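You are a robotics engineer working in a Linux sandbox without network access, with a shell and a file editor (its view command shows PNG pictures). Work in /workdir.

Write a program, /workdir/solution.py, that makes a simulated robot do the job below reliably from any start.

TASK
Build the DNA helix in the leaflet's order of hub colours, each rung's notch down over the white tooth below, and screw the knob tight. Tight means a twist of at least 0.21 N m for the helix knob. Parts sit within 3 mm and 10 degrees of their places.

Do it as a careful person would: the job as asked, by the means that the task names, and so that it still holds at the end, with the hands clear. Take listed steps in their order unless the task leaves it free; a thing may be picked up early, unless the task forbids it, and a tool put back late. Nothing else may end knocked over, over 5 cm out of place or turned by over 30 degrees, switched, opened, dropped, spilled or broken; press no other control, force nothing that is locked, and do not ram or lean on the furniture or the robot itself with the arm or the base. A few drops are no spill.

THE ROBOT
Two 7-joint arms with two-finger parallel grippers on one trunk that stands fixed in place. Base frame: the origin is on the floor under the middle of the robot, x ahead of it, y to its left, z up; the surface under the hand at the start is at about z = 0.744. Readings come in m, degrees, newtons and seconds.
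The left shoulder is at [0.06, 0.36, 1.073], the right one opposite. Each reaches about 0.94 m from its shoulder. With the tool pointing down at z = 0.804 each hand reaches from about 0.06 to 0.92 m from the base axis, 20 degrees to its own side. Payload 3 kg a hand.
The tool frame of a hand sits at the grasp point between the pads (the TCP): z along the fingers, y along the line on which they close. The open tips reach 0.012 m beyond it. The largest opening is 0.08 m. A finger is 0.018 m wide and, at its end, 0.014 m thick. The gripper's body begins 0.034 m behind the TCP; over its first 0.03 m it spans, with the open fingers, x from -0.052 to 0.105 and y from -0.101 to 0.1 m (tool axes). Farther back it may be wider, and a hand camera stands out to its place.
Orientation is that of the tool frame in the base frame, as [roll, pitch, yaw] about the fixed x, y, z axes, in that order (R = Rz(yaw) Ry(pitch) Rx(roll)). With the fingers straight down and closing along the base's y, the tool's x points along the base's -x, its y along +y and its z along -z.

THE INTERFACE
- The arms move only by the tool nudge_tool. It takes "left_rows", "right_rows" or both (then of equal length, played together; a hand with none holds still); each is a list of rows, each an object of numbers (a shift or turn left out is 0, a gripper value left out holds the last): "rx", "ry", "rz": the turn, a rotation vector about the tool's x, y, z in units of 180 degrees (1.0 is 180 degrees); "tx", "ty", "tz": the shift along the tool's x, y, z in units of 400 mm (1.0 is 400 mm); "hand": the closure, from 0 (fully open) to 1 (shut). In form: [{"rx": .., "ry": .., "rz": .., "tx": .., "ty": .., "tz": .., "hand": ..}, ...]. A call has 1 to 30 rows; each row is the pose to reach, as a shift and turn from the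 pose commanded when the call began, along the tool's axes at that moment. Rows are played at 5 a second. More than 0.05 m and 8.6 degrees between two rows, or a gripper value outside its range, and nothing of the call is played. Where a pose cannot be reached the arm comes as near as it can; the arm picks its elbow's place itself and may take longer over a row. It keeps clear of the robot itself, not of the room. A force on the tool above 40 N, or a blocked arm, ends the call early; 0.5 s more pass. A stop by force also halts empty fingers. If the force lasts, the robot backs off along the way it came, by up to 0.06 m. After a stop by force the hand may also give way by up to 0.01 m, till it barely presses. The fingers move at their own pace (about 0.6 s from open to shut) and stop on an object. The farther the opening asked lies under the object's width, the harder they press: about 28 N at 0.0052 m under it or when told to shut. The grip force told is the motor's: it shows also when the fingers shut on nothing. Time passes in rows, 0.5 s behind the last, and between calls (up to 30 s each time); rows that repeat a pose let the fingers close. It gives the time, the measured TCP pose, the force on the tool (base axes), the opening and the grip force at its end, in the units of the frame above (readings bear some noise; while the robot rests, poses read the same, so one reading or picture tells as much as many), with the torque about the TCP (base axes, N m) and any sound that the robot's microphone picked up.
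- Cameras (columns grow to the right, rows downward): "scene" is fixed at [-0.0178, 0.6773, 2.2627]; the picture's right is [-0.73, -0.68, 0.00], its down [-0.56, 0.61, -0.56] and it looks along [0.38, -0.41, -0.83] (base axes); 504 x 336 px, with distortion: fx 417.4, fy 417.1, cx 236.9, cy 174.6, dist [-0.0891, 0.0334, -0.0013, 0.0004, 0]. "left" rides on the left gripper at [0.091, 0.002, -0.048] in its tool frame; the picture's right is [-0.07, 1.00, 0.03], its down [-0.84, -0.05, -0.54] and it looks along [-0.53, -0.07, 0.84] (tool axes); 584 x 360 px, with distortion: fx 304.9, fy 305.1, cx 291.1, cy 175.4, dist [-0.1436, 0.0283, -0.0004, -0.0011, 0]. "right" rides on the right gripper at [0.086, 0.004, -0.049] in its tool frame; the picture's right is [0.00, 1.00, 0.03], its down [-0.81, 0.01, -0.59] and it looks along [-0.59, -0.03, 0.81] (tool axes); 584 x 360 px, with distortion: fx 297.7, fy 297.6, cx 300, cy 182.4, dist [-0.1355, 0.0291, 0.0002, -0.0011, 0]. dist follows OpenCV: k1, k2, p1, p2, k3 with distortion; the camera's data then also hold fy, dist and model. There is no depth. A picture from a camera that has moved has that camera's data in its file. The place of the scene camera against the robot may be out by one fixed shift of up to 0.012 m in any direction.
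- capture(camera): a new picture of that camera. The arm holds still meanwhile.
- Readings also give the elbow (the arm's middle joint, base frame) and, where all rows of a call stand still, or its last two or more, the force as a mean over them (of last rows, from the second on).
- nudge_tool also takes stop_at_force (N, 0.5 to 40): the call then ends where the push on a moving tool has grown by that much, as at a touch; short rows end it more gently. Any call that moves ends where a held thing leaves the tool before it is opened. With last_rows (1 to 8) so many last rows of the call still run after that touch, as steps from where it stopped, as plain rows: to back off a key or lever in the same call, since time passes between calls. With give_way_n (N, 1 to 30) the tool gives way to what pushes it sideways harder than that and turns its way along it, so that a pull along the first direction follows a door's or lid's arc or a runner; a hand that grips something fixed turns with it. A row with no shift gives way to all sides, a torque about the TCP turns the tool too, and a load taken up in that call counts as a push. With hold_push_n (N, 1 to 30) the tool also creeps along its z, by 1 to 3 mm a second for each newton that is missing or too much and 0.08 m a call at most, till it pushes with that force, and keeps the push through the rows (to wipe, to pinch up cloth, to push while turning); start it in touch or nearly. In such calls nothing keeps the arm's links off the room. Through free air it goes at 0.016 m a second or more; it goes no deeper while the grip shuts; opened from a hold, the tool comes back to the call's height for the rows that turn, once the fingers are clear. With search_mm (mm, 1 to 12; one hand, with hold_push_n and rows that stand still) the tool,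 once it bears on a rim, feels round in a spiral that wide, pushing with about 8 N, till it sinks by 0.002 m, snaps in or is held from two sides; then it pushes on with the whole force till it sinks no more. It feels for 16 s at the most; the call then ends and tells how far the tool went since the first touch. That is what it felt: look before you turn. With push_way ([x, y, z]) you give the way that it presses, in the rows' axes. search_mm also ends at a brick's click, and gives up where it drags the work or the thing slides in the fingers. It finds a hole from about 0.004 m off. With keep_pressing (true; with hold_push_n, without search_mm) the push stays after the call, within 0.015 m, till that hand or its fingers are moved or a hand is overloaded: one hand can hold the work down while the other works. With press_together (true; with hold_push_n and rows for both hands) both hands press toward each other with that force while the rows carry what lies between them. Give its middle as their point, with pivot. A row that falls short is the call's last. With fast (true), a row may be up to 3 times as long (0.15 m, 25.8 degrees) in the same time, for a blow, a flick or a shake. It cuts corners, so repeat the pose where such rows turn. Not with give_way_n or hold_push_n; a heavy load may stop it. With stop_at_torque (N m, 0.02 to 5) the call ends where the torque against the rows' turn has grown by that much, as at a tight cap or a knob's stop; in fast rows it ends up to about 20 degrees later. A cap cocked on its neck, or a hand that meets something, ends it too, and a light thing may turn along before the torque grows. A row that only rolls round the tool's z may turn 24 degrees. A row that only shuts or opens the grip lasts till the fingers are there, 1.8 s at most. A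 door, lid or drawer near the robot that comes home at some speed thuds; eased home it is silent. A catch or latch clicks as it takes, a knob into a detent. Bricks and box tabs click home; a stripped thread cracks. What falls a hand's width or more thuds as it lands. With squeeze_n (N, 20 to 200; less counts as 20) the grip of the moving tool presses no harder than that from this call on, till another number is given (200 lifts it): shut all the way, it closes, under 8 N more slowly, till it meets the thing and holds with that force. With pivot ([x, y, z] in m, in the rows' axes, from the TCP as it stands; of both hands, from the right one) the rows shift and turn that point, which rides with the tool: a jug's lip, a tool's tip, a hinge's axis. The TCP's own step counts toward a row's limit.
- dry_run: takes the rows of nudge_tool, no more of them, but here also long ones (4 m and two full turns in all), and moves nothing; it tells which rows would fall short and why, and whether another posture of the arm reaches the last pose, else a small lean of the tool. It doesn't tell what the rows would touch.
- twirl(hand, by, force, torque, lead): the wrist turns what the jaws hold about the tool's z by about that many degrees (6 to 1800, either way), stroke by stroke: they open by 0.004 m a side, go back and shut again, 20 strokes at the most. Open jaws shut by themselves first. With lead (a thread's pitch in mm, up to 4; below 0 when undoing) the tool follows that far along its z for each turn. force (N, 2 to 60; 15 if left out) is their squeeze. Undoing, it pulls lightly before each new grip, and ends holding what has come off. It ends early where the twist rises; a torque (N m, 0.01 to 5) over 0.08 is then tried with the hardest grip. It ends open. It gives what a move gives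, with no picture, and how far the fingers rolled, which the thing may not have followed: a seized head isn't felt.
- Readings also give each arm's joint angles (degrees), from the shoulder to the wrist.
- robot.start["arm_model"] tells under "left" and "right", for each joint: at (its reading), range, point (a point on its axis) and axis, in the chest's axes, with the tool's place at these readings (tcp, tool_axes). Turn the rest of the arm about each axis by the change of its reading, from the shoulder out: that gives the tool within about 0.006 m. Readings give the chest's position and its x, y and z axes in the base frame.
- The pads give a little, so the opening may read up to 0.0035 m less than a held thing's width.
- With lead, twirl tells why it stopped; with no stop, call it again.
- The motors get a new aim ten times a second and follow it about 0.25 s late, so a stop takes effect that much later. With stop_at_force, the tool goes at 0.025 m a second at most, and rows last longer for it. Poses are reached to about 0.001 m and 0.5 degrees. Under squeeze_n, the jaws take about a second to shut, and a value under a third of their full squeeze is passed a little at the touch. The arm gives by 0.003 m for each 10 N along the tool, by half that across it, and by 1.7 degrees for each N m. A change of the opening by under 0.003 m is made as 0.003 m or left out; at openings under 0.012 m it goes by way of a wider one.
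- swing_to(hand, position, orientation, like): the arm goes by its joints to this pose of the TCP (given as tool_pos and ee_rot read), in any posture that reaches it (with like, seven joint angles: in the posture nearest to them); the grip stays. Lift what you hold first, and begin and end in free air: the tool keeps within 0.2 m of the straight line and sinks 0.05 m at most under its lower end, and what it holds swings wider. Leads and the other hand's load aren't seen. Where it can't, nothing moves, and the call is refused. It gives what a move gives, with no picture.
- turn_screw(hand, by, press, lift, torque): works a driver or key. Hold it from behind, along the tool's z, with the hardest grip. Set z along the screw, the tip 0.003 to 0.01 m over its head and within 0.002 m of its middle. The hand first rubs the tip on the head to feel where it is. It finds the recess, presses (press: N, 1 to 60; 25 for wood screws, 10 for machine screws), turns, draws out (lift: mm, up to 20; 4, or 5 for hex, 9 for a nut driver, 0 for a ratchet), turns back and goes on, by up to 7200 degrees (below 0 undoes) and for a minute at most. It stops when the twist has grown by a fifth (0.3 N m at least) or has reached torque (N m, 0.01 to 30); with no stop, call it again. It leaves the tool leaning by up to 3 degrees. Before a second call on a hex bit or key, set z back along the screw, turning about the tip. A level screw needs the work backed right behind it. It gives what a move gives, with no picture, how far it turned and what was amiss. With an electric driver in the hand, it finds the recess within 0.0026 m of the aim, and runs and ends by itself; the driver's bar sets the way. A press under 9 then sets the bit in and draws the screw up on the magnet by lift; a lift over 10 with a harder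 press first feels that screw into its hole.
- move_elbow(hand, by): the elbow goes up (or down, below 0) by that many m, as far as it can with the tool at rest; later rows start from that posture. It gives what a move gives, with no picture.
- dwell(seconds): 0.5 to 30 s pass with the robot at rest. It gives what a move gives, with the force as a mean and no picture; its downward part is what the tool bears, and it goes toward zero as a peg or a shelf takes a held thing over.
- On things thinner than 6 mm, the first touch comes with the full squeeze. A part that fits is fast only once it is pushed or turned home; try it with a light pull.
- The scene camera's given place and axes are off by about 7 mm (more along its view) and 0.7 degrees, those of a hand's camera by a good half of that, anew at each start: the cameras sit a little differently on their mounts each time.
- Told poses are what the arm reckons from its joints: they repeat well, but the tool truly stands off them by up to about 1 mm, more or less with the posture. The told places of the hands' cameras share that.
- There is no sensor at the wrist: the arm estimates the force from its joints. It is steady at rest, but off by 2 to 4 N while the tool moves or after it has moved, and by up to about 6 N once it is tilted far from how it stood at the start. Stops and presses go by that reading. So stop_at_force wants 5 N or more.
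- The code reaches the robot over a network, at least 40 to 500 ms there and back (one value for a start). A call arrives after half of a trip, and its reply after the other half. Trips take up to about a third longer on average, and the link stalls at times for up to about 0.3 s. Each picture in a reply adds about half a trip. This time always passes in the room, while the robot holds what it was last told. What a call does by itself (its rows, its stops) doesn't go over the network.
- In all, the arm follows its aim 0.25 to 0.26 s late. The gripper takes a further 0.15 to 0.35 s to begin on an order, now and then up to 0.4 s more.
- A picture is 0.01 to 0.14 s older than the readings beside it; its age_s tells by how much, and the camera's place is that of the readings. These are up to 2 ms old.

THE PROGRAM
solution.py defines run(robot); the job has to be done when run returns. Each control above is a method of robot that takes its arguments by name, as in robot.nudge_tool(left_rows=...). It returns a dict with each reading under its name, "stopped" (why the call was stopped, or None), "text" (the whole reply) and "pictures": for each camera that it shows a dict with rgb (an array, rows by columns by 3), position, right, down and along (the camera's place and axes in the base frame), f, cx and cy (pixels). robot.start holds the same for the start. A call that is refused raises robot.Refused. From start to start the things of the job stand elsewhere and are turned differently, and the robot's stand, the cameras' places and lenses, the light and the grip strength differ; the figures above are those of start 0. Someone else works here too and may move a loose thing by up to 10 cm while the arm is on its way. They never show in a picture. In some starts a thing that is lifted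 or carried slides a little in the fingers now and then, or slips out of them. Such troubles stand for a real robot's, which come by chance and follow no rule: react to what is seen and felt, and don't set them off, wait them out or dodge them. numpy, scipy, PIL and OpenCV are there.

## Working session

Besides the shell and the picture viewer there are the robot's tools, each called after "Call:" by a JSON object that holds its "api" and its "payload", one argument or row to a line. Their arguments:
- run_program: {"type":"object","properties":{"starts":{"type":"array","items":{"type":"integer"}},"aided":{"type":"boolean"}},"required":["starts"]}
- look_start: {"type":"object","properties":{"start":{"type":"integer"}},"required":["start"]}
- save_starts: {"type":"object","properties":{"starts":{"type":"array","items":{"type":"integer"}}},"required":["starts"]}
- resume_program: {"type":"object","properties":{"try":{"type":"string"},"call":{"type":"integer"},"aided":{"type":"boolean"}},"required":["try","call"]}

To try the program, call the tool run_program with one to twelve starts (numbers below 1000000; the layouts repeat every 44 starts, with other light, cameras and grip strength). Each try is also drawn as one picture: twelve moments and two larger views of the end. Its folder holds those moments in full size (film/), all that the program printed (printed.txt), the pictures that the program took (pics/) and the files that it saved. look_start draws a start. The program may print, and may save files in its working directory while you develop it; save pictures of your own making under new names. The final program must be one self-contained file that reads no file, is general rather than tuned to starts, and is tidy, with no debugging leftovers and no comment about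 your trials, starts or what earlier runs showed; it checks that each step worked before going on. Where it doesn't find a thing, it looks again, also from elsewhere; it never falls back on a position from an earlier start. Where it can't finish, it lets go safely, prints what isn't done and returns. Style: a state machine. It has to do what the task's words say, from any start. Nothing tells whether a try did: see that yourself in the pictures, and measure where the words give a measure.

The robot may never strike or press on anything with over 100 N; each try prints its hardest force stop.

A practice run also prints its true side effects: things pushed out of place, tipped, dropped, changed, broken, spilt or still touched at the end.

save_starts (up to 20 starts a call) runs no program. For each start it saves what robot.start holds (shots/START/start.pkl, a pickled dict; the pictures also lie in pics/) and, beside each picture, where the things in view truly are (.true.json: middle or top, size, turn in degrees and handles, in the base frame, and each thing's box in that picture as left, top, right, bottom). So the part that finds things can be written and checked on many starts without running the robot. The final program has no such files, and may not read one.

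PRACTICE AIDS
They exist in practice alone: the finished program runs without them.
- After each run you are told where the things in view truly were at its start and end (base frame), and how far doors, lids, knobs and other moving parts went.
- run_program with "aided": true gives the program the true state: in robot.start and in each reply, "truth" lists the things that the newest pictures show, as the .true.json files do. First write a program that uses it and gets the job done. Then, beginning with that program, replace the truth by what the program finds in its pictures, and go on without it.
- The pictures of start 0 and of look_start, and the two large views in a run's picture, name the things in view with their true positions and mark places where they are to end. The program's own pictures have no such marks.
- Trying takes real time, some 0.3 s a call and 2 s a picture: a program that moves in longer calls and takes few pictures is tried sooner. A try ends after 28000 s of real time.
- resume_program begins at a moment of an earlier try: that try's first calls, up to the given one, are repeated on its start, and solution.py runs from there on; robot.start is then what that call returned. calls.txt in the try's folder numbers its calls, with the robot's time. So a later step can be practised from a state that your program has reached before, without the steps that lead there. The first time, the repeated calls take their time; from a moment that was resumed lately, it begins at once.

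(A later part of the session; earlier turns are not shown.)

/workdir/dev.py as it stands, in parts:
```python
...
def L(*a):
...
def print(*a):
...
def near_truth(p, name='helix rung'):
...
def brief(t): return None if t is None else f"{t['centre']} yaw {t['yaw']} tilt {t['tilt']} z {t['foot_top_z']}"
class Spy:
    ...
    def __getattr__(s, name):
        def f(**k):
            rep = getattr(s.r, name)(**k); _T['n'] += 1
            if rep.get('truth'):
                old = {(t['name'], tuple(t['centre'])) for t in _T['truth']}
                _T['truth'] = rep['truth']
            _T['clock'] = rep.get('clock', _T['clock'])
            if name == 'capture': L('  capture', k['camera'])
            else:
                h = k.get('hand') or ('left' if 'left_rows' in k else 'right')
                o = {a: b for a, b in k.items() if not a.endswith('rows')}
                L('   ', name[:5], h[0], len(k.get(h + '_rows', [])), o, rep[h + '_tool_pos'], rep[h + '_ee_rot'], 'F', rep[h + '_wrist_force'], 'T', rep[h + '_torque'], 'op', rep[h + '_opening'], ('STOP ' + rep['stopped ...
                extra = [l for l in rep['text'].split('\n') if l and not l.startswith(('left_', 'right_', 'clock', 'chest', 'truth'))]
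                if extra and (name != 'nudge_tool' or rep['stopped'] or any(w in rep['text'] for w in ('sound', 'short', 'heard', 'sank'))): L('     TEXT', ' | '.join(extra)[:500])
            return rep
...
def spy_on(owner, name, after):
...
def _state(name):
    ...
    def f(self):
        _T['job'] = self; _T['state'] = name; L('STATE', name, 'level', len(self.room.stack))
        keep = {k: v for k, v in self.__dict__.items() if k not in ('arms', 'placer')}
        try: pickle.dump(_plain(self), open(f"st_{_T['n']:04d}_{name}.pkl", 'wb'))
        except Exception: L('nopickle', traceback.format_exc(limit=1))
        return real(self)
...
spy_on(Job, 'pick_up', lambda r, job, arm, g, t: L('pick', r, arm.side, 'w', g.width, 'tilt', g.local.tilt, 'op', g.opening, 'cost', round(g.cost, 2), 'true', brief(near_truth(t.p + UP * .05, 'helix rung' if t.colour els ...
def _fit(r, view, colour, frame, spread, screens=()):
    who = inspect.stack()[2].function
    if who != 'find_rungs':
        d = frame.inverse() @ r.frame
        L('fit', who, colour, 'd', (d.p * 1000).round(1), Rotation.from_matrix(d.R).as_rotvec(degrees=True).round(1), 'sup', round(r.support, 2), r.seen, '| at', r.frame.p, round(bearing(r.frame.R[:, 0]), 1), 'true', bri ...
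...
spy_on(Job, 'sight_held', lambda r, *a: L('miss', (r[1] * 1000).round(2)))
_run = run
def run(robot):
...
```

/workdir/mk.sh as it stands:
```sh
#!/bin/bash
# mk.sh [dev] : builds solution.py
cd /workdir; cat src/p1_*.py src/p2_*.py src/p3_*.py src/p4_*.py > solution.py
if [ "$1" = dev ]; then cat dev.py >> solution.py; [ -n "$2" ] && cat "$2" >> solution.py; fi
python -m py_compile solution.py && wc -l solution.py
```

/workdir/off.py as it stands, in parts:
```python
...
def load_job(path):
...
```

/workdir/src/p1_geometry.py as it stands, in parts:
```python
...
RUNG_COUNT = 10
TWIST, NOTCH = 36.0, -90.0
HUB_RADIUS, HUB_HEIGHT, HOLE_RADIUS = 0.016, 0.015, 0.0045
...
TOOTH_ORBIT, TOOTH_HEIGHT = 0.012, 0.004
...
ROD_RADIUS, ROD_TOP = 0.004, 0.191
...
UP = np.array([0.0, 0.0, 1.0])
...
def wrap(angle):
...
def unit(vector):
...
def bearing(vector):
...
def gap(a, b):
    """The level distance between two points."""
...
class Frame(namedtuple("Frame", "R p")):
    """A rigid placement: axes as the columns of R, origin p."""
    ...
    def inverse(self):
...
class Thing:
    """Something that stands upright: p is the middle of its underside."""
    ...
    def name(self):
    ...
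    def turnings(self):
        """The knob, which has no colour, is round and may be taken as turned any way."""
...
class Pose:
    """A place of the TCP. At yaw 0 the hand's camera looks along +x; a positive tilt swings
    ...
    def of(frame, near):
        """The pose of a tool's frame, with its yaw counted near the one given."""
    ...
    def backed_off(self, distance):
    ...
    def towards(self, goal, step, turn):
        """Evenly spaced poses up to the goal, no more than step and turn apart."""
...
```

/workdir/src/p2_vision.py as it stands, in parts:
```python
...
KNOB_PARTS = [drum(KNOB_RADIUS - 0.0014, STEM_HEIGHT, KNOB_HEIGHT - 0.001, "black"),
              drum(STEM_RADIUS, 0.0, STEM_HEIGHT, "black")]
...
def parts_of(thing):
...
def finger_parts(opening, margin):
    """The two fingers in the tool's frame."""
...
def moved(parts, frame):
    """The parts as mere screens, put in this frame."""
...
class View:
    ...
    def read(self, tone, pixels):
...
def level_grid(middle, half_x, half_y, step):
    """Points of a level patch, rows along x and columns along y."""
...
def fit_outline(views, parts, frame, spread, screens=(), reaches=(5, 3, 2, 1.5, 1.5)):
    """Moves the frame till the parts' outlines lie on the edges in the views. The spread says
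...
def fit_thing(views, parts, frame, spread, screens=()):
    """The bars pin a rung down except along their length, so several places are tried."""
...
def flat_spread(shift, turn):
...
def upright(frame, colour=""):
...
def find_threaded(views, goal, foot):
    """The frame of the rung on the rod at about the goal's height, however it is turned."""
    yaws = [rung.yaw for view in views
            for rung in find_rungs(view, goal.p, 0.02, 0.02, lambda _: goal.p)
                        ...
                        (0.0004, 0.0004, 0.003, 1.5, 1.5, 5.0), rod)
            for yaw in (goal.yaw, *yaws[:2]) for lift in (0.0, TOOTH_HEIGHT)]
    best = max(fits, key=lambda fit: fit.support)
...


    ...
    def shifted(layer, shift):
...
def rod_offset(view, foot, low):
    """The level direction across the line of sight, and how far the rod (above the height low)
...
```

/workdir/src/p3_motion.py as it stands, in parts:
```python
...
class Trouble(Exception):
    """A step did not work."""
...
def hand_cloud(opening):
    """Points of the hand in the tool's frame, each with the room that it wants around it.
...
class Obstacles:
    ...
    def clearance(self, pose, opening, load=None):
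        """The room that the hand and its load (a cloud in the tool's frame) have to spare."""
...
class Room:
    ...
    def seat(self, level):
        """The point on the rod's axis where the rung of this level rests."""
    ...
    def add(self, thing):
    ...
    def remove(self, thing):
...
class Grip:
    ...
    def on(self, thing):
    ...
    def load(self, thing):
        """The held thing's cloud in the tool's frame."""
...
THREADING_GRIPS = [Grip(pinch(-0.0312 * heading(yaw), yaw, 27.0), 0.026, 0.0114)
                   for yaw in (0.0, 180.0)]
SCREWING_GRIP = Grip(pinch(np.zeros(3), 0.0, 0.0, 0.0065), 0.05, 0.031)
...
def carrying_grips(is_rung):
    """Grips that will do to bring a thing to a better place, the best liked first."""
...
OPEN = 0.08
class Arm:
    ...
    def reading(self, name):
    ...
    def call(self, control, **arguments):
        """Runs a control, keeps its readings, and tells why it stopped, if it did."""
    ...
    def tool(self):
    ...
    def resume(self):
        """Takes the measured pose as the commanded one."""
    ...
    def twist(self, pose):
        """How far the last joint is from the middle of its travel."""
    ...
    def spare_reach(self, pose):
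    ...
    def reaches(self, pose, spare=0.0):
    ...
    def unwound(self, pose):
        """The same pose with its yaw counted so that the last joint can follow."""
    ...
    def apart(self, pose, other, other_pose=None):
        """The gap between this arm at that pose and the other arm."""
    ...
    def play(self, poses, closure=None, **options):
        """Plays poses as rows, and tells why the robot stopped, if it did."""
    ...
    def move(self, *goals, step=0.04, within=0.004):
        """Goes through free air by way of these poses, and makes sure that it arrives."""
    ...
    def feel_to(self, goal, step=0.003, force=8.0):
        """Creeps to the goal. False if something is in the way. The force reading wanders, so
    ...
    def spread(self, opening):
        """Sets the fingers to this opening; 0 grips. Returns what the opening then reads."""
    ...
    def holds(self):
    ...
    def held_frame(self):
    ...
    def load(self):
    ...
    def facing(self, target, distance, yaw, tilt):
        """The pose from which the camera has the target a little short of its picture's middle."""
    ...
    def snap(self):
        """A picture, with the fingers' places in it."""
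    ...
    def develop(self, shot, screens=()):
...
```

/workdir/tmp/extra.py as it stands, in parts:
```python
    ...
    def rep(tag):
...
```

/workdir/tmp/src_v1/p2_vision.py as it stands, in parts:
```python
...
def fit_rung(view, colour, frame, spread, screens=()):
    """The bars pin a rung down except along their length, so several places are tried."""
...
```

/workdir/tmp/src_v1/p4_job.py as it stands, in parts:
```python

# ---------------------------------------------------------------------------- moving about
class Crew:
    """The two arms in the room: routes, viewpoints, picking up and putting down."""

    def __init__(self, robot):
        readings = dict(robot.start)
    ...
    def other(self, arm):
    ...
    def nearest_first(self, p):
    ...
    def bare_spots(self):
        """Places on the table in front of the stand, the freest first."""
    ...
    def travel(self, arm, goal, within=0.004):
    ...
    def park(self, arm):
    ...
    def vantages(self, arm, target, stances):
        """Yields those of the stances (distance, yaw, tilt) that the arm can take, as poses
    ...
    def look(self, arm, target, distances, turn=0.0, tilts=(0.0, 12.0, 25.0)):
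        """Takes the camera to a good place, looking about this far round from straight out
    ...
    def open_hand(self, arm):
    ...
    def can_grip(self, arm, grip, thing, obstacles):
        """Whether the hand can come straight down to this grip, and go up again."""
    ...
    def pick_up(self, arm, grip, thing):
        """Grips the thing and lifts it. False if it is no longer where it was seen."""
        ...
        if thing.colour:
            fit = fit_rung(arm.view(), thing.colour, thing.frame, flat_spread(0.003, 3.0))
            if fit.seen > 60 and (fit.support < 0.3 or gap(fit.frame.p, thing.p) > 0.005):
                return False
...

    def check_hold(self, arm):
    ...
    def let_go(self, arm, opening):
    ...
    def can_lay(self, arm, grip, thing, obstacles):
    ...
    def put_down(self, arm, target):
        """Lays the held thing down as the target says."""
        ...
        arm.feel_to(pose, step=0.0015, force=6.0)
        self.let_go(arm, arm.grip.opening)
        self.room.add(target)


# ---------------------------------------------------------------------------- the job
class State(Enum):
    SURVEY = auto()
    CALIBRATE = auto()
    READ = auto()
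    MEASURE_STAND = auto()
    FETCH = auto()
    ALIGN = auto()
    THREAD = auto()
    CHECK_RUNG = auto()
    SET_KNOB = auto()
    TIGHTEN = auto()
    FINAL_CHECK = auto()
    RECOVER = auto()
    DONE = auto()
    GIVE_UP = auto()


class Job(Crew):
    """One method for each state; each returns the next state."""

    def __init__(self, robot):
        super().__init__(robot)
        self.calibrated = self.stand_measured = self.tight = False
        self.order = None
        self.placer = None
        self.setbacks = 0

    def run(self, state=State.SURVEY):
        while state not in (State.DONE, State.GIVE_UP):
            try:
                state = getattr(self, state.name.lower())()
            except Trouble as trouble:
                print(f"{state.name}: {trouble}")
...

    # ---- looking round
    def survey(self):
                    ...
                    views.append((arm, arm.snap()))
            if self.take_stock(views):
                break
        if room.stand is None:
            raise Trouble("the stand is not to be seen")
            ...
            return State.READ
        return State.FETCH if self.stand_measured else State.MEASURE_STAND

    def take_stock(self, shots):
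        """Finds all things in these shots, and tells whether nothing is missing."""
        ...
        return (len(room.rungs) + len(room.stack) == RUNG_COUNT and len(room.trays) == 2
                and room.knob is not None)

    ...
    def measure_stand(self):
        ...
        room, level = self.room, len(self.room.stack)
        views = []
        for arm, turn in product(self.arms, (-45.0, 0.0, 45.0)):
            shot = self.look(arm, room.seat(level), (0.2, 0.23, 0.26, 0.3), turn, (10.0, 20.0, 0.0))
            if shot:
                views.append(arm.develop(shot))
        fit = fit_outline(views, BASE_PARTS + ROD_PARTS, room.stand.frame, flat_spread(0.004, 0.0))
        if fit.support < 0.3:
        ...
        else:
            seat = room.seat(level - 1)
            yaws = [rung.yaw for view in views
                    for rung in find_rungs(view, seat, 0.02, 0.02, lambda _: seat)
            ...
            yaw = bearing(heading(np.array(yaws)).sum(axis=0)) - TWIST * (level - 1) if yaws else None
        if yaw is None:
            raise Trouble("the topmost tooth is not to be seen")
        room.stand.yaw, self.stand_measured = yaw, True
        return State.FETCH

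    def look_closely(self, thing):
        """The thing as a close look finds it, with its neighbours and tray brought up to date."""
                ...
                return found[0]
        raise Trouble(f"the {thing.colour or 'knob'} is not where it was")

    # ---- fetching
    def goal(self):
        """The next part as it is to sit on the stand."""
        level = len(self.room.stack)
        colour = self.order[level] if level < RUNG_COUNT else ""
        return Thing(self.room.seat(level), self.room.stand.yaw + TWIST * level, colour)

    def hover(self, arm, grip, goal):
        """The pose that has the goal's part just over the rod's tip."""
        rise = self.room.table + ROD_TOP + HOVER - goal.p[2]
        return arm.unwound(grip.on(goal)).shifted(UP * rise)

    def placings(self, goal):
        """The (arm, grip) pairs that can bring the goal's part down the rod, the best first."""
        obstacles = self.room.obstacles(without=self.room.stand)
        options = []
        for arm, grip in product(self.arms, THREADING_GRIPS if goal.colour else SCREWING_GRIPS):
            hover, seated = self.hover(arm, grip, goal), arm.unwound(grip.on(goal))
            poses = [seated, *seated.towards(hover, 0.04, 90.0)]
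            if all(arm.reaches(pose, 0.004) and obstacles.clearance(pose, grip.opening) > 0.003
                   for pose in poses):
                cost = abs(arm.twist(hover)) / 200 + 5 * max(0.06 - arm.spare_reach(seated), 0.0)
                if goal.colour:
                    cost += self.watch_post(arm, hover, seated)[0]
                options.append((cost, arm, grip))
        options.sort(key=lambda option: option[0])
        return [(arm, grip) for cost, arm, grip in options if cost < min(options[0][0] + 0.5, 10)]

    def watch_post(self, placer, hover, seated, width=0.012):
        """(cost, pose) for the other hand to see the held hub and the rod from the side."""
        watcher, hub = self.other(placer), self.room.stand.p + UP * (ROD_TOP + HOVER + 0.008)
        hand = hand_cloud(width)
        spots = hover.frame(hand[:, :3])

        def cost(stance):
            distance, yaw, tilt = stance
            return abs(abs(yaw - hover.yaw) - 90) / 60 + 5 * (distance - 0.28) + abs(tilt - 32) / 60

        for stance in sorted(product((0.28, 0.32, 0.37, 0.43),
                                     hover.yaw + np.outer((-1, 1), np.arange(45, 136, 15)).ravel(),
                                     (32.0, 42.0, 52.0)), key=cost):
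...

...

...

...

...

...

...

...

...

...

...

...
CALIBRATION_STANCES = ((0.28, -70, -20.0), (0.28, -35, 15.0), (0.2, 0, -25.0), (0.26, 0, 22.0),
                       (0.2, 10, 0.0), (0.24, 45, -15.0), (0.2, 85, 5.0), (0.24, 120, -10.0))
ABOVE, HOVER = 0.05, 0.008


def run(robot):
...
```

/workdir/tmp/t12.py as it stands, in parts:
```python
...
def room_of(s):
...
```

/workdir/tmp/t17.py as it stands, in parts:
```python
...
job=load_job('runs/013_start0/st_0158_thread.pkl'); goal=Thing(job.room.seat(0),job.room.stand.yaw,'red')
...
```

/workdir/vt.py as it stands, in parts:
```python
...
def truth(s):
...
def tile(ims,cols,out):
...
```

View /workdir/tmp/m.png

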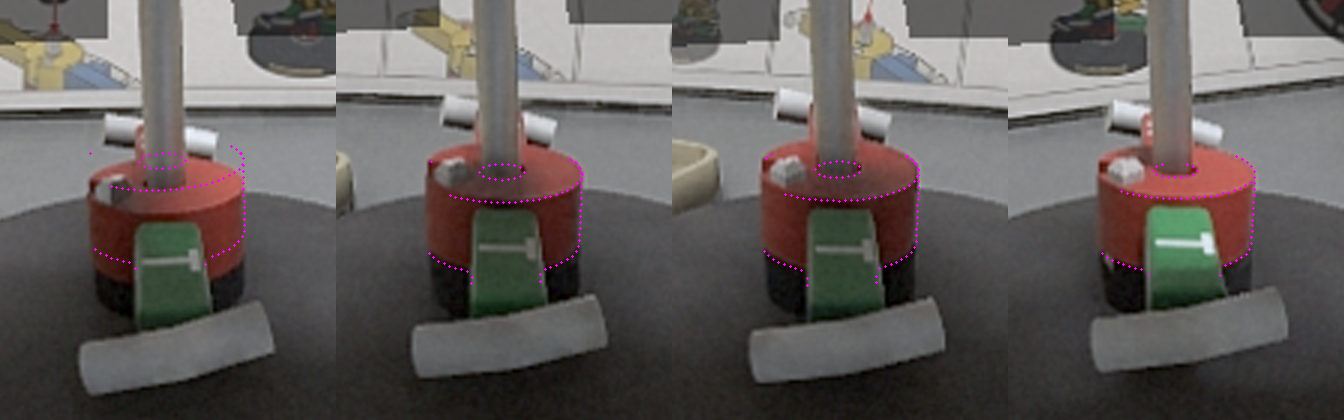

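```bash
cd /workdir && python - <<'EOF'
p='src/p2_vision.py'; s=open(p).read()
s=s.replace("for yaw in (goal.yaw, *yaws[:2]) for lift in (0.0, TOOTH_HEIGHT)]","for yaw in (goal.yaw, goal.yaw + 13, goal.yaw - 13, *yaws[:2]) for lift in (0.0, 0.003)]")
open(p,'w').write(s)

p='src/p4_job.py'; s=open(p).read()
s=s.replace('''# ---------------------------------------------------------------------------- moving about
''','''# ---------------------------------------------------------------------------- moving about
ABOVE = 0.05


''')
s=s.replace('''            fit = fit_rung(arm.view(), thing.colour, thing.frame, flat_spread(0.003, 3.0))
''','''            fit = fit_thing([arm.view()], parts_of(thing), thing.frame, flat_spread(0.003, 3.0))
''')
s=s.replace('''        self.let_go(arm, arm.grip.opening)
        self.room.add(target)

''','''        self.let_go(arm, arm.grip.opening)
        self.room.add(target)

    def layings(self, arm, grip, colour, obstacles):
        """Yields ways for a thing to lie on the bare table that suit this grip, the best first."""
        for spot, turn in product(self.bare_spots()[:9], (0, -25, 25, -50, 50)):
            target = Thing(spot, bearing(spot - arm.shoulder) + turn - grip.local.yaw, colour)
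            if self.can_lay(arm, grip, target, obstacles):
                yield target

    def rise(self, arm):
        """Takes the hand straight up till it and its load are clear of everything."""
        obstacles = self.room.obstacles()
        for rise in np.arange(0.0, 0.3, 0.01):
            pose = arm.aim.shifted(UP * rise)
            if obstacles.clearance(pose, arm.opening, arm.load()) > 0.012:
                break
        if rise:
            arm.feel_to(pose, step=0.005, force=15.0)

    def empty_hands(self):
        """Gets both hands clear, and lays what they hold on the table."""
        for arm in self.arms:
            arm.resume()
            if arm.held and not arm.holds():
                arm.spread(arm.grip.opening)
                arm.held = arm.grip = None
            self.rise(arm)
        for arm in self.arms:
            if arm.held:
                self.park(self.other(arm))
                target = next(self.layings(arm, arm.grip, arm.held.colour, self.room.obstacles()), None)
                if target is None:
                    raise Trouble("there is no free place on the table")
                self.put_down(arm, target)

''')
a=s.index("class State(Enum)"); b=s.index("    # ---- looking round")
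s=s[:a]+'''HOVER = 0.008
WANTED_TWIST = 0.3
PATIENCE = 60
CALIBRATION_STANCES = ((0.28, -70, -20.0), (0.28, -35, 15.0), (0.2, 0, -25.0), (0.26, 0, 22.0),
                       (0.2, 10, 0.0), (0.24, 45, -15.0), (0.2, 85, 5.0), (0.24, 120, -10.0))


class State(Enum):
    SURVEY = auto()
    CALIBRATE = auto()
    READ = auto()
    MEASURE_STAND = auto()
    FETCH = auto()
    ALIGN = auto()
    THREAD = auto()
    CHECK_RUNG = auto()
    UNTHREAD = auto()
    RUN_DOWN = auto()
    TIGHTEN = auto()
    CHECK_KNOB = auto()
    RECOVER = auto()
    GIVE_UP = auto()
    DONE = auto()


class Job(Crew):
    """One method for each state; each returns the next state."""

    def __init__(self, robot):
        super().__init__(robot)
        self.calibrated = self.stand_measured = self.knob_on_rod = False
        self.order = self.placer = self.goal = self.misfit = None
        self.patience = PATIENCE

    def run(self, state=State.SURVEY):
        """Each step uses up patience, a trouble more of it; each part that is set renews it."""
        while state is not State.DONE:
            self.patience -= 1
            try:
                state = getattr(self, state.name.lower())()
            except Trouble as trouble:
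                print(f"{state.name}: {trouble}")
                self.patience -= 4
                state = State.RECOVER
            if self.patience <= 0 and state is not State.DONE:
                state = State.GIVE_UP

'''+s[b:]
s=s.replace('''            if self.take_stock(views):
                break
''','''            complete = self.take_stock(views)
            if complete:
                break
''')
s=s.replace('''        return State.FETCH if self.stand_measured else State.MEASURE_STAND
''','''        if not self.stand_measured:
            return State.MEASURE_STAND
        if self.knob_on_rod:
            return State.RUN_DOWN
        return State.FETCH if len(room.rungs) + len(room.stack) >= RUNG_COUNT else State.CHECK_RUNG
''')
s=s.replace('''            complete = self.take_stock(views)
            if complete:
''','''            if self.take_stock(views):
''')
s=s.replace("                and room.knob is not None)","                and (room.knob is not None or self.knob_on_rod))")
a=s.index("        else:\n            seat = room.seat(level - 1)"); b=s.index("        if yaw is None:")
s=s[:a]+'''        else:
            top = find_threaded(views, self.place_of(level - 1), room.stand.p)
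            yaw = top and upright(top).yaw - TWIST * (level - 1)
'''+s[b:]
s=s.replace('''        room.stand.yaw, self.stand_measured = yaw, True
        return State.FETCH''','''        room.stand.yaw, self.stand_measured = yaw, True
        return State.FETCH if len(room.rungs) + level >= RUNG_COUNT and not self.knob_on_rod else State.SURVEY''')
s=s.replace('''f"the {thing.colour or 'knob'} is not where it was"''','''f"the {thing.name} is not where it was"''')
a=s.index("    # ---- fetching")
s=s[:a]+'''    # ---- fetching
    def place_of(self, level):
        """The part of this level as it is to sit on the stand."""
        colour = self.order[level] if level < RUNG_COUNT else ""
        return Thing(self.room.seat(level), self.room.stand.yaw + TWIST * level, colour)

    def hover(self, arm, grip, goal):
        """The pose that has the goal's part just over the rod's tip."""
        rise = self.room.table + ROD_TOP + HOVER - goal.p[2]
        return arm.unwound(grip.on(goal)).shifted(UP * rise)

    def can_lead(self, arm, grip, goal, margin):
        """Whether the hand can go with this grip all the way along the rod."""
        obstacles = self.room.obstacles(without=self.room.stand)
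        seated = arm.unwound(grip.on(goal))
        return all(arm.reaches(pose, margin) and obstacles.clearance(pose, grip.opening) > margin
                   for pose in (seated, *seated.towards(self.hover(arm, grip, goal), 0.02, 90.0)))

    def placing_cost(self, arm, grip, goal):
        if not self.can_lead(arm, grip, goal, 0.003):
            return np.inf
        seated = arm.unwound(grip.on(goal))
        return (abs(arm.twist(seated)) / 200 + 5 * max(0.06 - arm.spare_reach(seated), 0.0)
                + self.watch_post(arm, grip, goal)[0])

    def placings(self, goal):
        """The (arm, grip) pairs that can bring the goal's part down the rod, the best first."""
        options = sorted(((min(self.placing_cost(arm, grip, way) for way in goal.turnings()), arm, grip)
                          for arm in self.arms
                          for grip in (THREADING_GRIPS if goal.colour else [SCREWING_GRIP])),
                         key=lambda option: option[0])
        return [(arm, grip) for cost, arm, grip in options if cost < min(options[0][0] + 0.5, 10)]

    def watch_post(self, placer, grip, goal):
        """(cost, pose) for the other hand to see the held part and the rod from the side."""
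        watcher, hub = self.other(placer), self.room.stand.p + UP * (ROD_TOP + HOVER + 0.008)
        hover, seated = self.hover(placer, grip, goal), placer.unwound(grip.on(goal))
        hand = hand_cloud(grip.width)
        spots = hover.frame(hand[:, :3])

        def cost(stance):
            distance, yaw, tilt = stance
            return abs(abs(yaw - hover.yaw) - 90) / 60 + 5 * (distance - 0.28) + abs(tilt - 32) / 60

        yaws = hover.yaw + np.outer((-1, 1), np.arange(45, 136, 15)).ravel()
        for stance in sorted(product((0.28, 0.32, 0.37, 0.43), yaws, (32.0, 42.0, 52.0)), key=cost):
            pose = watcher.facing(hub - UP * 0.03, *stance)
            eye = pose.frame(watcher.mount.p)
            sight = np.linspace(eye, hub + unit(eye - hub) * HUB_RADIUS, 40)
            if (watcher.reaches(pose, 0.01)
                    and min(watcher.apart(pose, placer, held) for held in (hover, seated)) > 0.05
                    and np.min(np.linalg.norm(sight[:, None] - spots, axis=2) - hand[:, 3]) > 0.004
                    and next(self.vantages(watcher, hub - UP * 0.03, [stance]), None)):
                return cost(stance), pose
        return np.inf, None

    def plan_fetch(self, thing, placings):
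        """How to take the thing: straight to the rod if a placing hand can grip it as it lies,
        else to a place on the table where one can. None if it is out of reach."""
        obstacles, emptied = self.room.obstacles(), self.room.obstacles(without=thing)

        def ways(arm, grip):
            free = [way for way in thing.turnings() if self.can_grip(arm, grip, way, obstacles)]
            return sorted(free, key=lambda way: abs(arm.twist(arm.unwound(grip.on(way)))))

        for arm, grip in placings:
            for way in ways(arm, grip):
                return Plan(-1.0, arm, grip, way, None)
        targets = list(self.layings(*placings[0], thing.colour, emptied))
        for grip, arm in product(carrying_grips(bool(thing.colour)), self.nearest_first(thing.p)):
            for way, target in product(ways(arm, grip)[:1], targets):
                for turned_target in target.turnings():
                    if self.can_lay(arm, grip, turned_target, emptied):
                        return Plan(grip.cost, arm, grip, way, turned_target)
        return None

    def fetch(self):
        room, goal = self.room, self.place_of(len(self.room.stack))
        placings = self.placings(goal)
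        if not placings:
            raise Trouble(f"no hand can bring the {goal.name} down the rod")
        things = [thing for thing in (*room.rungs, room.knob) if thing and thing.colour == goal.colour]
        if not things:
            raise Trouble(f"no {goal.name} is to be seen")
        thing = min(things, key=lambda thing: (self.plan_fetch(thing, placings) or (np.inf,))[0])
        plan = self.plan_fetch(self.look_closely(thing), placings)
        if plan is None:
            raise Trouble(f"the {goal.name} cannot be gripped")
        self.park(self.other(plan.arm))
        if not self.pick_up(plan.arm, plan.grip, plan.thing):
            raise Trouble(f"the {goal.name} did not come into the hand")
        if plan.target:
            self.put_down(plan.arm, plan.target)
            return State.FETCH
        self.placer = plan.arm
        self.goal = min(goal.turnings(), key=lambda way: self.placing_cost(plan.arm, plan.grip, way))
        return State.ALIGN

    # ---- bringing a part down the rod
    def sight_held(self):
        """The held part's frame as the other hand's camera sees it beside the rod, and the
        level direction across that camera's line of sight."""
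        placer, room, watcher = self.placer, self.room, self.other(self.placer)
        self.check_hold(placer)
        expected = placer.held_frame()
        fingers = moved(finger_parts(placer.grip.width, 0.001), placer.tool())
        shot = watcher.snap()
        if expected.p[2] > room.table + ROD_TOP:
            self.side, self.side_offset = rod_offset(watcher.develop(shot, fingers), room.stand.p, self.bare_rod())
            if self.side_offset is None:
                raise Trouble("the rod is not where it was")
        view = watcher.develop(shot)
        view.frame = Frame(view.frame.R, view.frame.p - self.side * self.side_offset)
        fit = fit_thing([view], parts_of(placer.held), expected,
                        (0.004, 0.0002, 0.003, 0.3, 4.0, 0.3), fingers)
        if fit.support < 0.4:
            raise Trouble(f"the {placer.held.name} is not where it should be in the hand")
        return fit.frame

    def bare_rod(self):
        """The height from which the rod shows above the stack."""
        return self.goal.p[2] - self.room.table + 0.006

    def align(self):
        """Brings the held part over the rod, going by both hands' cameras."""
        placer, goal, foot = self.placer, self.goal, self.room.stand.p
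        hover = self.hover(placer, placer.grip, goal)
        self.travel(placer, hover.shifted(UP * 0.02))
        placer.move(hover, step=0.01, within=0.001)
        self.check_hold(placer)
        self.travel(self.other(placer), self.watch_post(placer, placer.grip, goal)[1])
        for _ in range(7):
            held = self.sight_held()
            front, offset = rod_offset(placer.view(moved(parts_of(placer.held), held)), foot,
                                       self.bare_rod())
            if offset is None:
                raise Trouble("the rod is not where it was")
            rod = goal.p + np.linalg.solve(np.array([self.side, front, UP]), (0.0, offset, 0.0))
            local = Pose.of(held.inverse() @ placer.tool(), placer.grip.local.yaw)
            placer.grip = replace(placer.grip, local=replace(placer.grip.local, p=local.p, tilt=local.tilt))
            if not self.can_lead(placer, placer.grip, goal, 0.001):
                raise Trouble(f"the {goal.name} has slid too far in the fingers")
            hover = self.hover(placer, placer.grip, replace(goal, p=rod))
            if (gap(held.p, rod) < 0.0006 and abs(hover.tilt - placer.aim.tilt) < 2.5
                    and abs(hover.p[2] - placer.aim.p[2]) < 0.003):
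                return State.THREAD
            aim = hover.shifted(placer.aim.p - placer.tool().p)
            placer.move(aim.shifted(UP * 0.006), aim, step=0.003, within=0.0015)
        raise Trouble(f"the {goal.name} does not come over the rod")

    def thread(self):
        """Leads the held part down the rod, and lets go."""
        placer, goal = self.placer, self.goal
        tip = self.room.table + ROD_TOP
        seated = placer.aim.shifted(UP * (goal.p[2] - placer.held_frame().p[2]))
        placer.feel_to(seated.shifted(UP * (tip - 0.008 - goal.p[2])), step=0.0012, force=6.0)
        if self.sight_held().p[2] > tip - 0.0035:
            raise Trouble(f"the {goal.name} did not go on to the rod")
        if goal.colour:
            if placer.aim.p[2] > seated.p[2] + 0.008:
                placer.feel_to(seated.shifted(UP * 0.008), step=0.005)
            placer.feel_to(seated, step=0.001, force=6.0)
        placer.spread(placer.grip.opening)
        placer.held = placer.grip = None
        placer.move(placer.aim.backed_off(0.075), step=0.012)
        self.knob_on_rod = not goal.colour
        return State.CHECK_RUNG if goal.colour else State.RUN_DOWN

    def check_rung(self):
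        """Makes sure that the newest rung sits down over the tooth."""
        room, goal = self.room, self.place_of(len(self.room.stack))
        frame = None
        if self.placer:
            self.open_hand(self.placer)
            frame = find_threaded([self.placer.view()], goal, room.stand.p)
            self.placer = None
        room.stack.append(goal)
        frame = frame or find_threaded(self.views_of(goal.p), goal, room.stand.p)
        if frame and frame.p[2] - goal.p[2] < 0.0017 and abs(wrap(upright(frame).yaw - goal.yaw)) < 8:
            self.patience = PATIENCE
            return State.FETCH
        if frame:
            self.misfit = upright(frame, goal.colour)
            return State.UNTHREAD
        room.stack.pop()
        raise Trouble("a rung is neither on the table nor on the rod")

    def views_of(self, target):
        """Views of a point on the rod's axis from several sides."""
        shots = [(arm, self.look(arm, target, (0.2, 0.23, 0.26, 0.3), turn, (10.0, 20.0, 0.0)))
                 for arm, turn in product(self.arms, (-45.0, 0.0, 45.0))]
        return [arm.develop(shot) for arm, shot in shots if shot]

    def unthread(self):
        """Grips the rung that sits wrongly, for it to be taken off the rod and set again."""
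        rung = self.misfit
        for arm, grip in product(self.nearest_first(rung.p), THREADING_GRIPS):
            if self.can_lead(arm, grip, rung, 0.002):
                pose = arm.unwound(grip.on(rung))
                self.park(self.other(arm))
                arm.spread(grip.opening)
                self.travel(arm, pose.backed_off(0.075), within=0.001)
                arm.feel_to(pose)
                arm.spread(0.0)
                arm.held, arm.grip = rung, grip
                break
        self.room.stack.pop()
        self.stand_measured = False
        raise Trouble(f"the {rung.name} is not down over the tooth")

    # ---- the knob
    def take_knob(self, turn):
        """Brings the open fingers round the knob on the rod, with this much of the wrist's
        clockwise travel in hand beyond the middle."""
        goal = self.place_of(RUNG_COUNT)
        arm = self.nearest_first(goal.p)[0]
        pose = arm.unwound(SCREWING_GRIP.on(goal))
        pose = replace(pose, yaw=pose.yaw - arm.twist(pose) + turn)
        self.park(self.other(arm))
        arm.spread(SCREWING_GRIP.opening)
        self.travel(arm, pose.shifted(UP * ABOVE), within=0.001)
        return arm, pose

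    def run_down(self):
        """Spins the knob down with a squeeze so light that the fingers slip once it sits."""
        arm, pose = self.take_knob(0.0)
        if not arm.feel_to(pose.shifted(UP * 0.0075)):
            raise Trouble("the fingers do not get round the knob")
        rolled = 0.0
        for _ in range(5):
            asked = min(1440.0, 2340.0 - rolled)
            arm.call("twirl", hand=arm.side, by=asked, lead=1.25, force=8)
            rolled += arm.readings["fingers rolled"]
            if rolled > 2300 or arm.readings["fingers rolled"] < 90:
                break
        arm.resume()
        self.let_go(arm, SCREWING_GRIP.opening)
        return State.TIGHTEN

    def tighten(self):
        """Turns the knob with the full grip, pressing the stand on to the table. The twist is
        the wrist's torque over what it reads in the same stroke with open fingers."""
        arm, pose = self.take_knob(60.0)
        if not arm.feel_to(pose):
            raise Trouble("the fingers do not get round the knob")

        def stroke(**options):
            for _ in range(24):
                arm.play([replace(arm.aim, yaw=arm.aim.yaw - 5.0)] * 3, **options)
                yield arm.reading("torque")[2]

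        idle = np.mean(list(stroke()))
        arm.move(pose, within=0.001)
        arm.spread(0.0)
        arm.play([arm.aim] * 8, hold_push_n=10.0)
        twists = []
        for torque in stroke(hold_push_n=10.0):
            twists.append(torque - idle)
            if len(twists) >= 4 and np.mean(twists[-4:]) >= WANTED_TWIST:
                break
        self.twist = np.mean(twists[-4:])
        arm.spread(SCREWING_GRIP.opening)
        arm.resume()
        self.let_go(arm, OPEN)
        return State.CHECK_KNOB if self.twist >= WANTED_TWIST else State.TIGHTEN

    def check_knob(self):
        goal = self.place_of(RUNG_COUNT)
        fit = fit_outline(self.views_of(goal.p), KNOB_PARTS[:1], goal.frame, (0.003, 0.003, 0.004, 0, 0, 0))
        if fit.support < 0.3 or fit.frame.p[2] - goal.p[2] > 0.002:
            raise Trouble("the knob is not down on the top rung")
        for arm in self.arms:
            self.park(arm)
        print(f"The helix is built, and the knob took a twist of {self.twist:.2f} N m.")
        return State.DONE

    # ---- when something has gone wrong
    def recover(self):
        self.placer = None
        self.empty_hands()
        return State.SURVEY

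    def give_up(self):
        try:
            self.empty_hands()
            for arm in self.arms:
                self.park(arm)
        except Trouble as trouble:
            print(f"The hands are not clear: {trouble}")
        print(f"Not done: {RUNG_COUNT - len(self.room.stack)} rungs are still to be set, "
              "and the knob is not tight.")
        return State.DONE


def run(robot):
    Job(robot).run()
'''
s=s.replace('''class State(Enum):''','''Plan = namedtuple("Plan", "cost arm grip thing target")


class State(Enum):''').replace('''(0.24, 120, -10.0))


Plan''','''(0.24, 120, -10.0))
Plan''')
s=s.replace('''        views = []
        for arm, turn in product(self.arms, (-45.0, 0.0, 45.0)):
            shot = self.look(arm, room.seat(level), (0.2, 0.23, 0.26, 0.3), turn, (10.0, 20.0, 0.0))
            if shot:
                views.append(arm.develop(shot))
''','''        views = self.views_of(room.seat(level))
''')
open(p,'w').write(s)

p='dev.py'; s=open(p).read()
a=s.index("def _fit("); b=s.index("_run = run")
s=s[:a]+'''def _fit(r, views, parts, frame, spread, screens=()):
    who = inspect.stack()[2].function
    if who != 'find_rungs':
        d = frame.inverse() @ r.frame
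        L('fit', who, 'd', (d.p * 1000).round(1), Rotation.from_matrix(d.R).as_rotvec(degrees=True).round(1), 'sup', round(r.support, 2), r.seen, '| at', r.frame.p, round(bearing(r.frame.R[:, 0]), 1), 'true', brief(near_truth(r.frame.p, 'helix knob' if parts is KNOB_PARTS else 'helix rung')))
spy_on(G, 'fit_thing', _fit)
def _thr(r, views, goal, foot):
    d = r and goal.frame.inverse() @ r
    L('threaded', goal.colour, len(views), d and ((d.p * 1000).round(1), Rotation.from_matrix(d.R).as_rotvec(degrees=True).round(1)), 'true', brief(near_truth(goal.p)), 'goal yaw', round(wrap(goal.yaw), 1))
spy_on(G, 'find_threaded', _thr)
def _lost(r, arm):
    if arm.held is not None and not r and not _T.get('lost'): _T['lost'] = 1; L('LOST', arm.held.name, arm.reading('opening'))
    if r: _T['lost'] = 0
spy_on(Arm, 'holds', _lost)
def _odd(r, job, shots):
    for t in _T['truth']:
        if t['name'] in ('helix rung', 'helix knob', 'helix stand') and t['tilt']: L('ODD', t['name'], brief(t))
spy_on(Job, 'take_stock', _odd)
spy_on(Job, 'tighten', lambda r, job: L('twist', job.twist, brief(near_truth(np.zeros(3), 'helix knob')), brief(near_truth(np.zeros(3), 'helix stand'))))
spy_on(Job, 'run_down', lambda r, job: L('rundown', brief(near_truth(np.zeros(3), 'helix knob')), brief(near_truth(np.zeros(3), 'helix stand'))))
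'''+s[b:]
s=s.replace("""('STOP ' + rep['stopped']) if rep['stopped'] else '')""","""('STOP ' + rep['stopped'][:90]) if rep['stopped'] else '', [(t['yaw']) for n in ('helix knob', 'helix stand') for t in _T['truth'] if t['name'] == n] if _T['state'] == 'tighten' else '')""")
s=s.replace("(name != 'nudge_tool' or rep['stopped'] or any(","(name != 'nudge_tool' or any(").replace("not l.startswith(('left_', 'right_', 'clock'","not l.startswith(('left', 'right', 'clock'")
s=s.replace("        keep = {k: v for k, v in self.__dict__.items() if k not in ('arms', 'placer')}\n","")
open(p,'w').write(s)
EOF
./mk.sh dev; python tmp/t17.py | head -5
```

```text
1892 solution.py
198_left.png [ 0.  -0.2  0. ] [ 0.1 -0.3  4.6]
232_left.png [-0.   0.1  2.7] [-0.8 -0.2 12.6]
245_left.png [-0.   0.1  2.7] [-0.3 -0.2 13. ]
296_left.png [-0.  -0.   2.4] [  0.2   0.4 -16.2]
0 [-0.  -0.1  0.2] [ 0.1 -0.3 -0.1]
```

```bash
cd /workdir && cat > tmp/t19.py <<'EOF'
__name__='x'
exec(open('/workdir/tmp/t12.py').read()); exec(open('/workdir/off.py').read())
job=load_job('runs/013_start0/st_0132_fetch.pkl')
for s in map(int,sys.argv[1:]):
    t0=time.time(); r=job.room=room_of(s); notes=[]; rungs=list(r.rungs); who=''; job.order=('red',)*10
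    for lv in range(11):
        r.stack=[Thing(r.seat(k),0,'red') for k in range(lv)]
        goal=job.place_of(lv); pl=job.placings(goal)
        who+=pl[0][0].side[0] if pl else '!'
        if not pl: continue
        if lv==10: r.rungs=[]
        th=rungs[lv] if lv<len(rungs) and lv<10 else r.knob
        if th is None: notes.append('nothing'); continue
        plan=job.plan_fetch(th,pl)
        if plan is None: notes.append((lv,'NOPLAN',th.p.round(2))); continue
        if plan.cost>0.9: notes.append((lv,{0.0114:'bar',0.031:'hub',0.008:'cap'}[plan.grip.width],plan.grip.local.tilt,round(plan.cost,1)))
        if plan.target:
            r.remove(th); r.add(plan.target); p2=job.plan_fetch(plan.target,pl); r.remove(plan.target); r.add(th)
            if not p2 or p2.target: notes.append((lv,'RESTAGE'))
    print(s,who,notes,round(time.time()-t0),flush=True)
EOF
(python tmp/t19.py $(seq 0 21) > tmp/a.txt 2>&1 & python tmp/t19.py $(seq 22 43) > tmp/b.txt 2>&1; wait); cat tmp/a.txt tmp/b.txt
```

```text
0 lrrlllrrllr [] 1
1 rllrrrllrrr [(3, 'cap', 8.0, 3.1)] 1
2 rrlllrrlllr [(3, 'NOPLAN', array([ 0.86, -0.21,  0.74]))] 1
3 lrrlllrrlll [(7, 'cap', 8.0, 3.1)] 1
4 lrrlllrrllr [(2, 'cap', 8.0, 1.5)] 1
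5 lllrrlllrrr [] 1
6 lrrrllrrrlr [(0, 'cap', 14.0, 1.2)] 1
7 lllrrlllrrr [(5, 'cap', 0.0, 1.0)] 1
8 lrrrllrrrlr [] 1
9 lrrrllrrrlr [] 1
10 lllrrlllrrr [(0, 'cap', 0.0, 1.0), (3, 'cap', 0.0, 1.0)] 1
11 lllrrlllrrr [(0, 'cap', 8.0, 1.1)] 1
12 lllrrlllrrr [] 1
13 llrrrllrrrr [(1, 'cap', 8.0, 1.1)] 1
14 rllrrrllrrr [] 1
15 rllrrrllrrr [] 1
16 rrlrrrllrrr [] 1
17 rlllrrlllrr [] 1
18 lllrrlllrrr [(5, 'cap', 0.0, 1.0)] 1
19 rllrrrllrrr [(6, 'cap', 0.0, 2.2), (7, 'cap', 8.0, 1.1)] 1
20 lrrlllrrllr [(9, 'cap', 0.0, 1.0)] 1
21 lrrrllrrrlr [(5, 'cap', 0.0, 1.0)] 1
22 lllrrlllrrr [(5, 'cap', 8.0, 1.1)] 1
23 lllrrlllrrl [(0, 'cap', 0.0, 1.4)] 1
24 lrrrrlrrrlr [(5, 'cap', 20.0, 1.3)] 1
25 llrrrllrrrr [(2, 'cap', 0.0, 1.0), (7, 'cap', 14.0, 3.8), (10, 'NOPLAN', array([ 0.91, -0.28,  0.75]))] 1
26 lllrrlllrrr [(7, 'cap', 0.0, 1.0)] 1
27 rrrrlrrrllr [(5, 'cap', 8.0, 1.1), (9, 'cap', 0.0, 1.4)] 1
28 lllrrlllrrr [(2, 'cap', 8.0, 1.1)] 1
29 lllrrlllrrr [] 1
30 lrrlllrrllr [(4, 'cap', 14.0, 1.2)] 1
31 llrrrllrrrr [] 1
32 rrllrrrllrr [] 1
33 rrrllrrrllr [(1, 'cap', 0.0, 2.2), (10, 'NOPLAN', array([ 0.87, -0.22,  0.74]))] 1
34 rrrllrrlllr [(8, 'cap', 0.0, 1.0)] 1
35 rrlllrrlllr [(3, 'cap', 8.0, 1.1)] 1
36 lllrrlllrrr [(7, 'cap', 0.0, 1.0)] 1
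37 rllrrrllrrr [] 1
38 llrrlllrrlr [] 1
39 lllrrlllrrr [(0, 'cap', 0.0, 1.0)] 1
40 rrrllrrrlll [(5, 'cap', 0.0, 1.0)] 1
41 rllrrrllrrr [] 1
42 llrrrllrrrr [] 1
43 rllrrrllrrr [] 1
```

```bash
cd /workdir && cat > tmp/t20.py <<'EOF'
__name__='x'
exec(open('/workdir/tmp/t12.py').read()); exec(open('/workdir/off.py').read())
job=load_job('runs/013_start0/st_0132_fetch.pkl'); ims=[]
for s,lv in ((2,3),(25,10),(33,10)):
    r=job.room=room_of(s); th=r.rungs[lv] if lv<10 else r.knob
    if lv==10: r.rungs=[]
    r.stack=[Thing(r.seat(k),0,'red') for k in range(lv)]
    ob=r.obstacles(); out=[]
    for g in carrying_grips(bool(th.colour)):
        for a in job.arms:
            for w in th.turnings():
                p=a.unwound(g.on(w))
                if not a.reaches(p,-.03): continue
                c=min(ob.clearance(p.shifted(UP*h),g.opening) for h in (0,.012,.025,.05))
                out.append((round(min(a.spare_reach(p)-.002,c-.0013),4),a.side,round(a.spare_reach(p),4),round(c,4),g.width,g.opening,g.local.tilt,round(p.yaw),round(g.local.p[2],4)))
    print(s,th.p,r.sheet.p,round(bearing(r.sheet.R[:,0])),[t for t in truth(s) if t['name']=='helix leaflet'][:1])
    for o in sorted(out,reverse=True)[:4]: print('   ',[float(x) if not isinstance(x,str) else x for x in o])
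    G=level_grid(th.p,.2,.2,.001); im=np.full(G.shape,255,np.uint8)
    for z,c in ((.25,(255,220,220)),(.06,(200,200,255)),(.008,(0,0,0))):
        for i in range(0,400,8):
            for j in range(0,400,50):
                P=(G[i:i+8,j:j+50]*(1,1,0)+UP*(r.table+z)).reshape(-1,3); im[i:i+8,j:j+50][(ob.distance(P)<1e-4).reshape(-1,50)]=c
    ims.append(im[::-1,::-1])
tile(ims,3,'tmp/m.png')
EOF
python tmp/t20.py
```

```text
2 [ 0.858 -0.206  0.744] [ 0.979  -0.043   0.9945] 0 []
    [-0.0, 'right', 0.0701, 0.0013, 0.008, 0.024, 20.0, 23.0, 0.0157]
    [-0.0, 'right', 0.0701, 0.0013, 0.008, 0.018, 20.0, 23.0, 0.0157]
    [-0.0053, 'right', 0.0845, -0.004, 0.008, 0.024, 27.0, 23.0, 0.0161]
    [-0.0053, 'right', 0.0845, -0.004, 0.008, 0.018, 27.0, 23.0, 0.0161]
25 [ 0.911 -0.275  0.753] [ 1.013  -0.043   1.0035] 0 []
    [-0.0071, 'right', 0.0206, -0.0058, 0.031, 0.05, 27.0, 20.0, 0.029]
    [-0.0071, 'right', 0.0206, -0.0058, 0.031, 0.041, 27.0, 20.0, 0.029]
    [-0.008, 'right', 0.01, -0.0067, 0.031, 0.05, 27.0, 40.0, 0.029]
    [-0.008, 'right', 0.01, -0.0067, 0.031, 0.041, 27.0, 40.0, 0.029]
33 [ 0.87  -0.218  0.742] [0.969  0.001  0.9965] 0 []
    [-0.0105, 'right', 0.0514, -0.0092, 0.031, 0.05, 27.0, 0.0, 0.029]
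    [-0.0105, 'right', 0.0514, -0.0092, 0.031, 0.041, 27.0, 0.0, 0.029]
    [-0.0108, 'right', 0.0514, -0.0095, 0.031, 0.05, 27.0, 20.0, 0.029]
    [-0.0108, 'right', 0.0514, -0.0095, 0.031, 0.041, 27.0, 20.0, 0.029]
```

View /workdir/tmp/m.png

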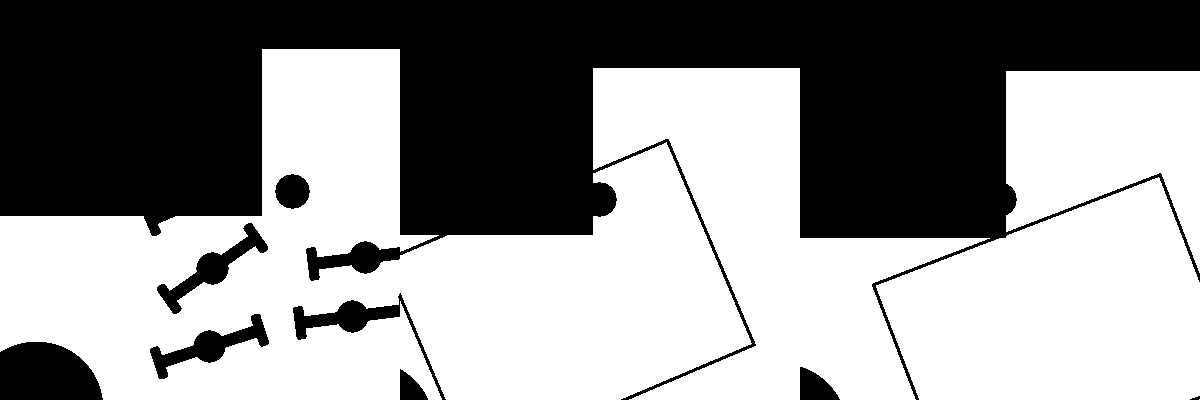

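```bash
cd /workdir && ./mk.sh dev
```

```text
1892 solution.py
```

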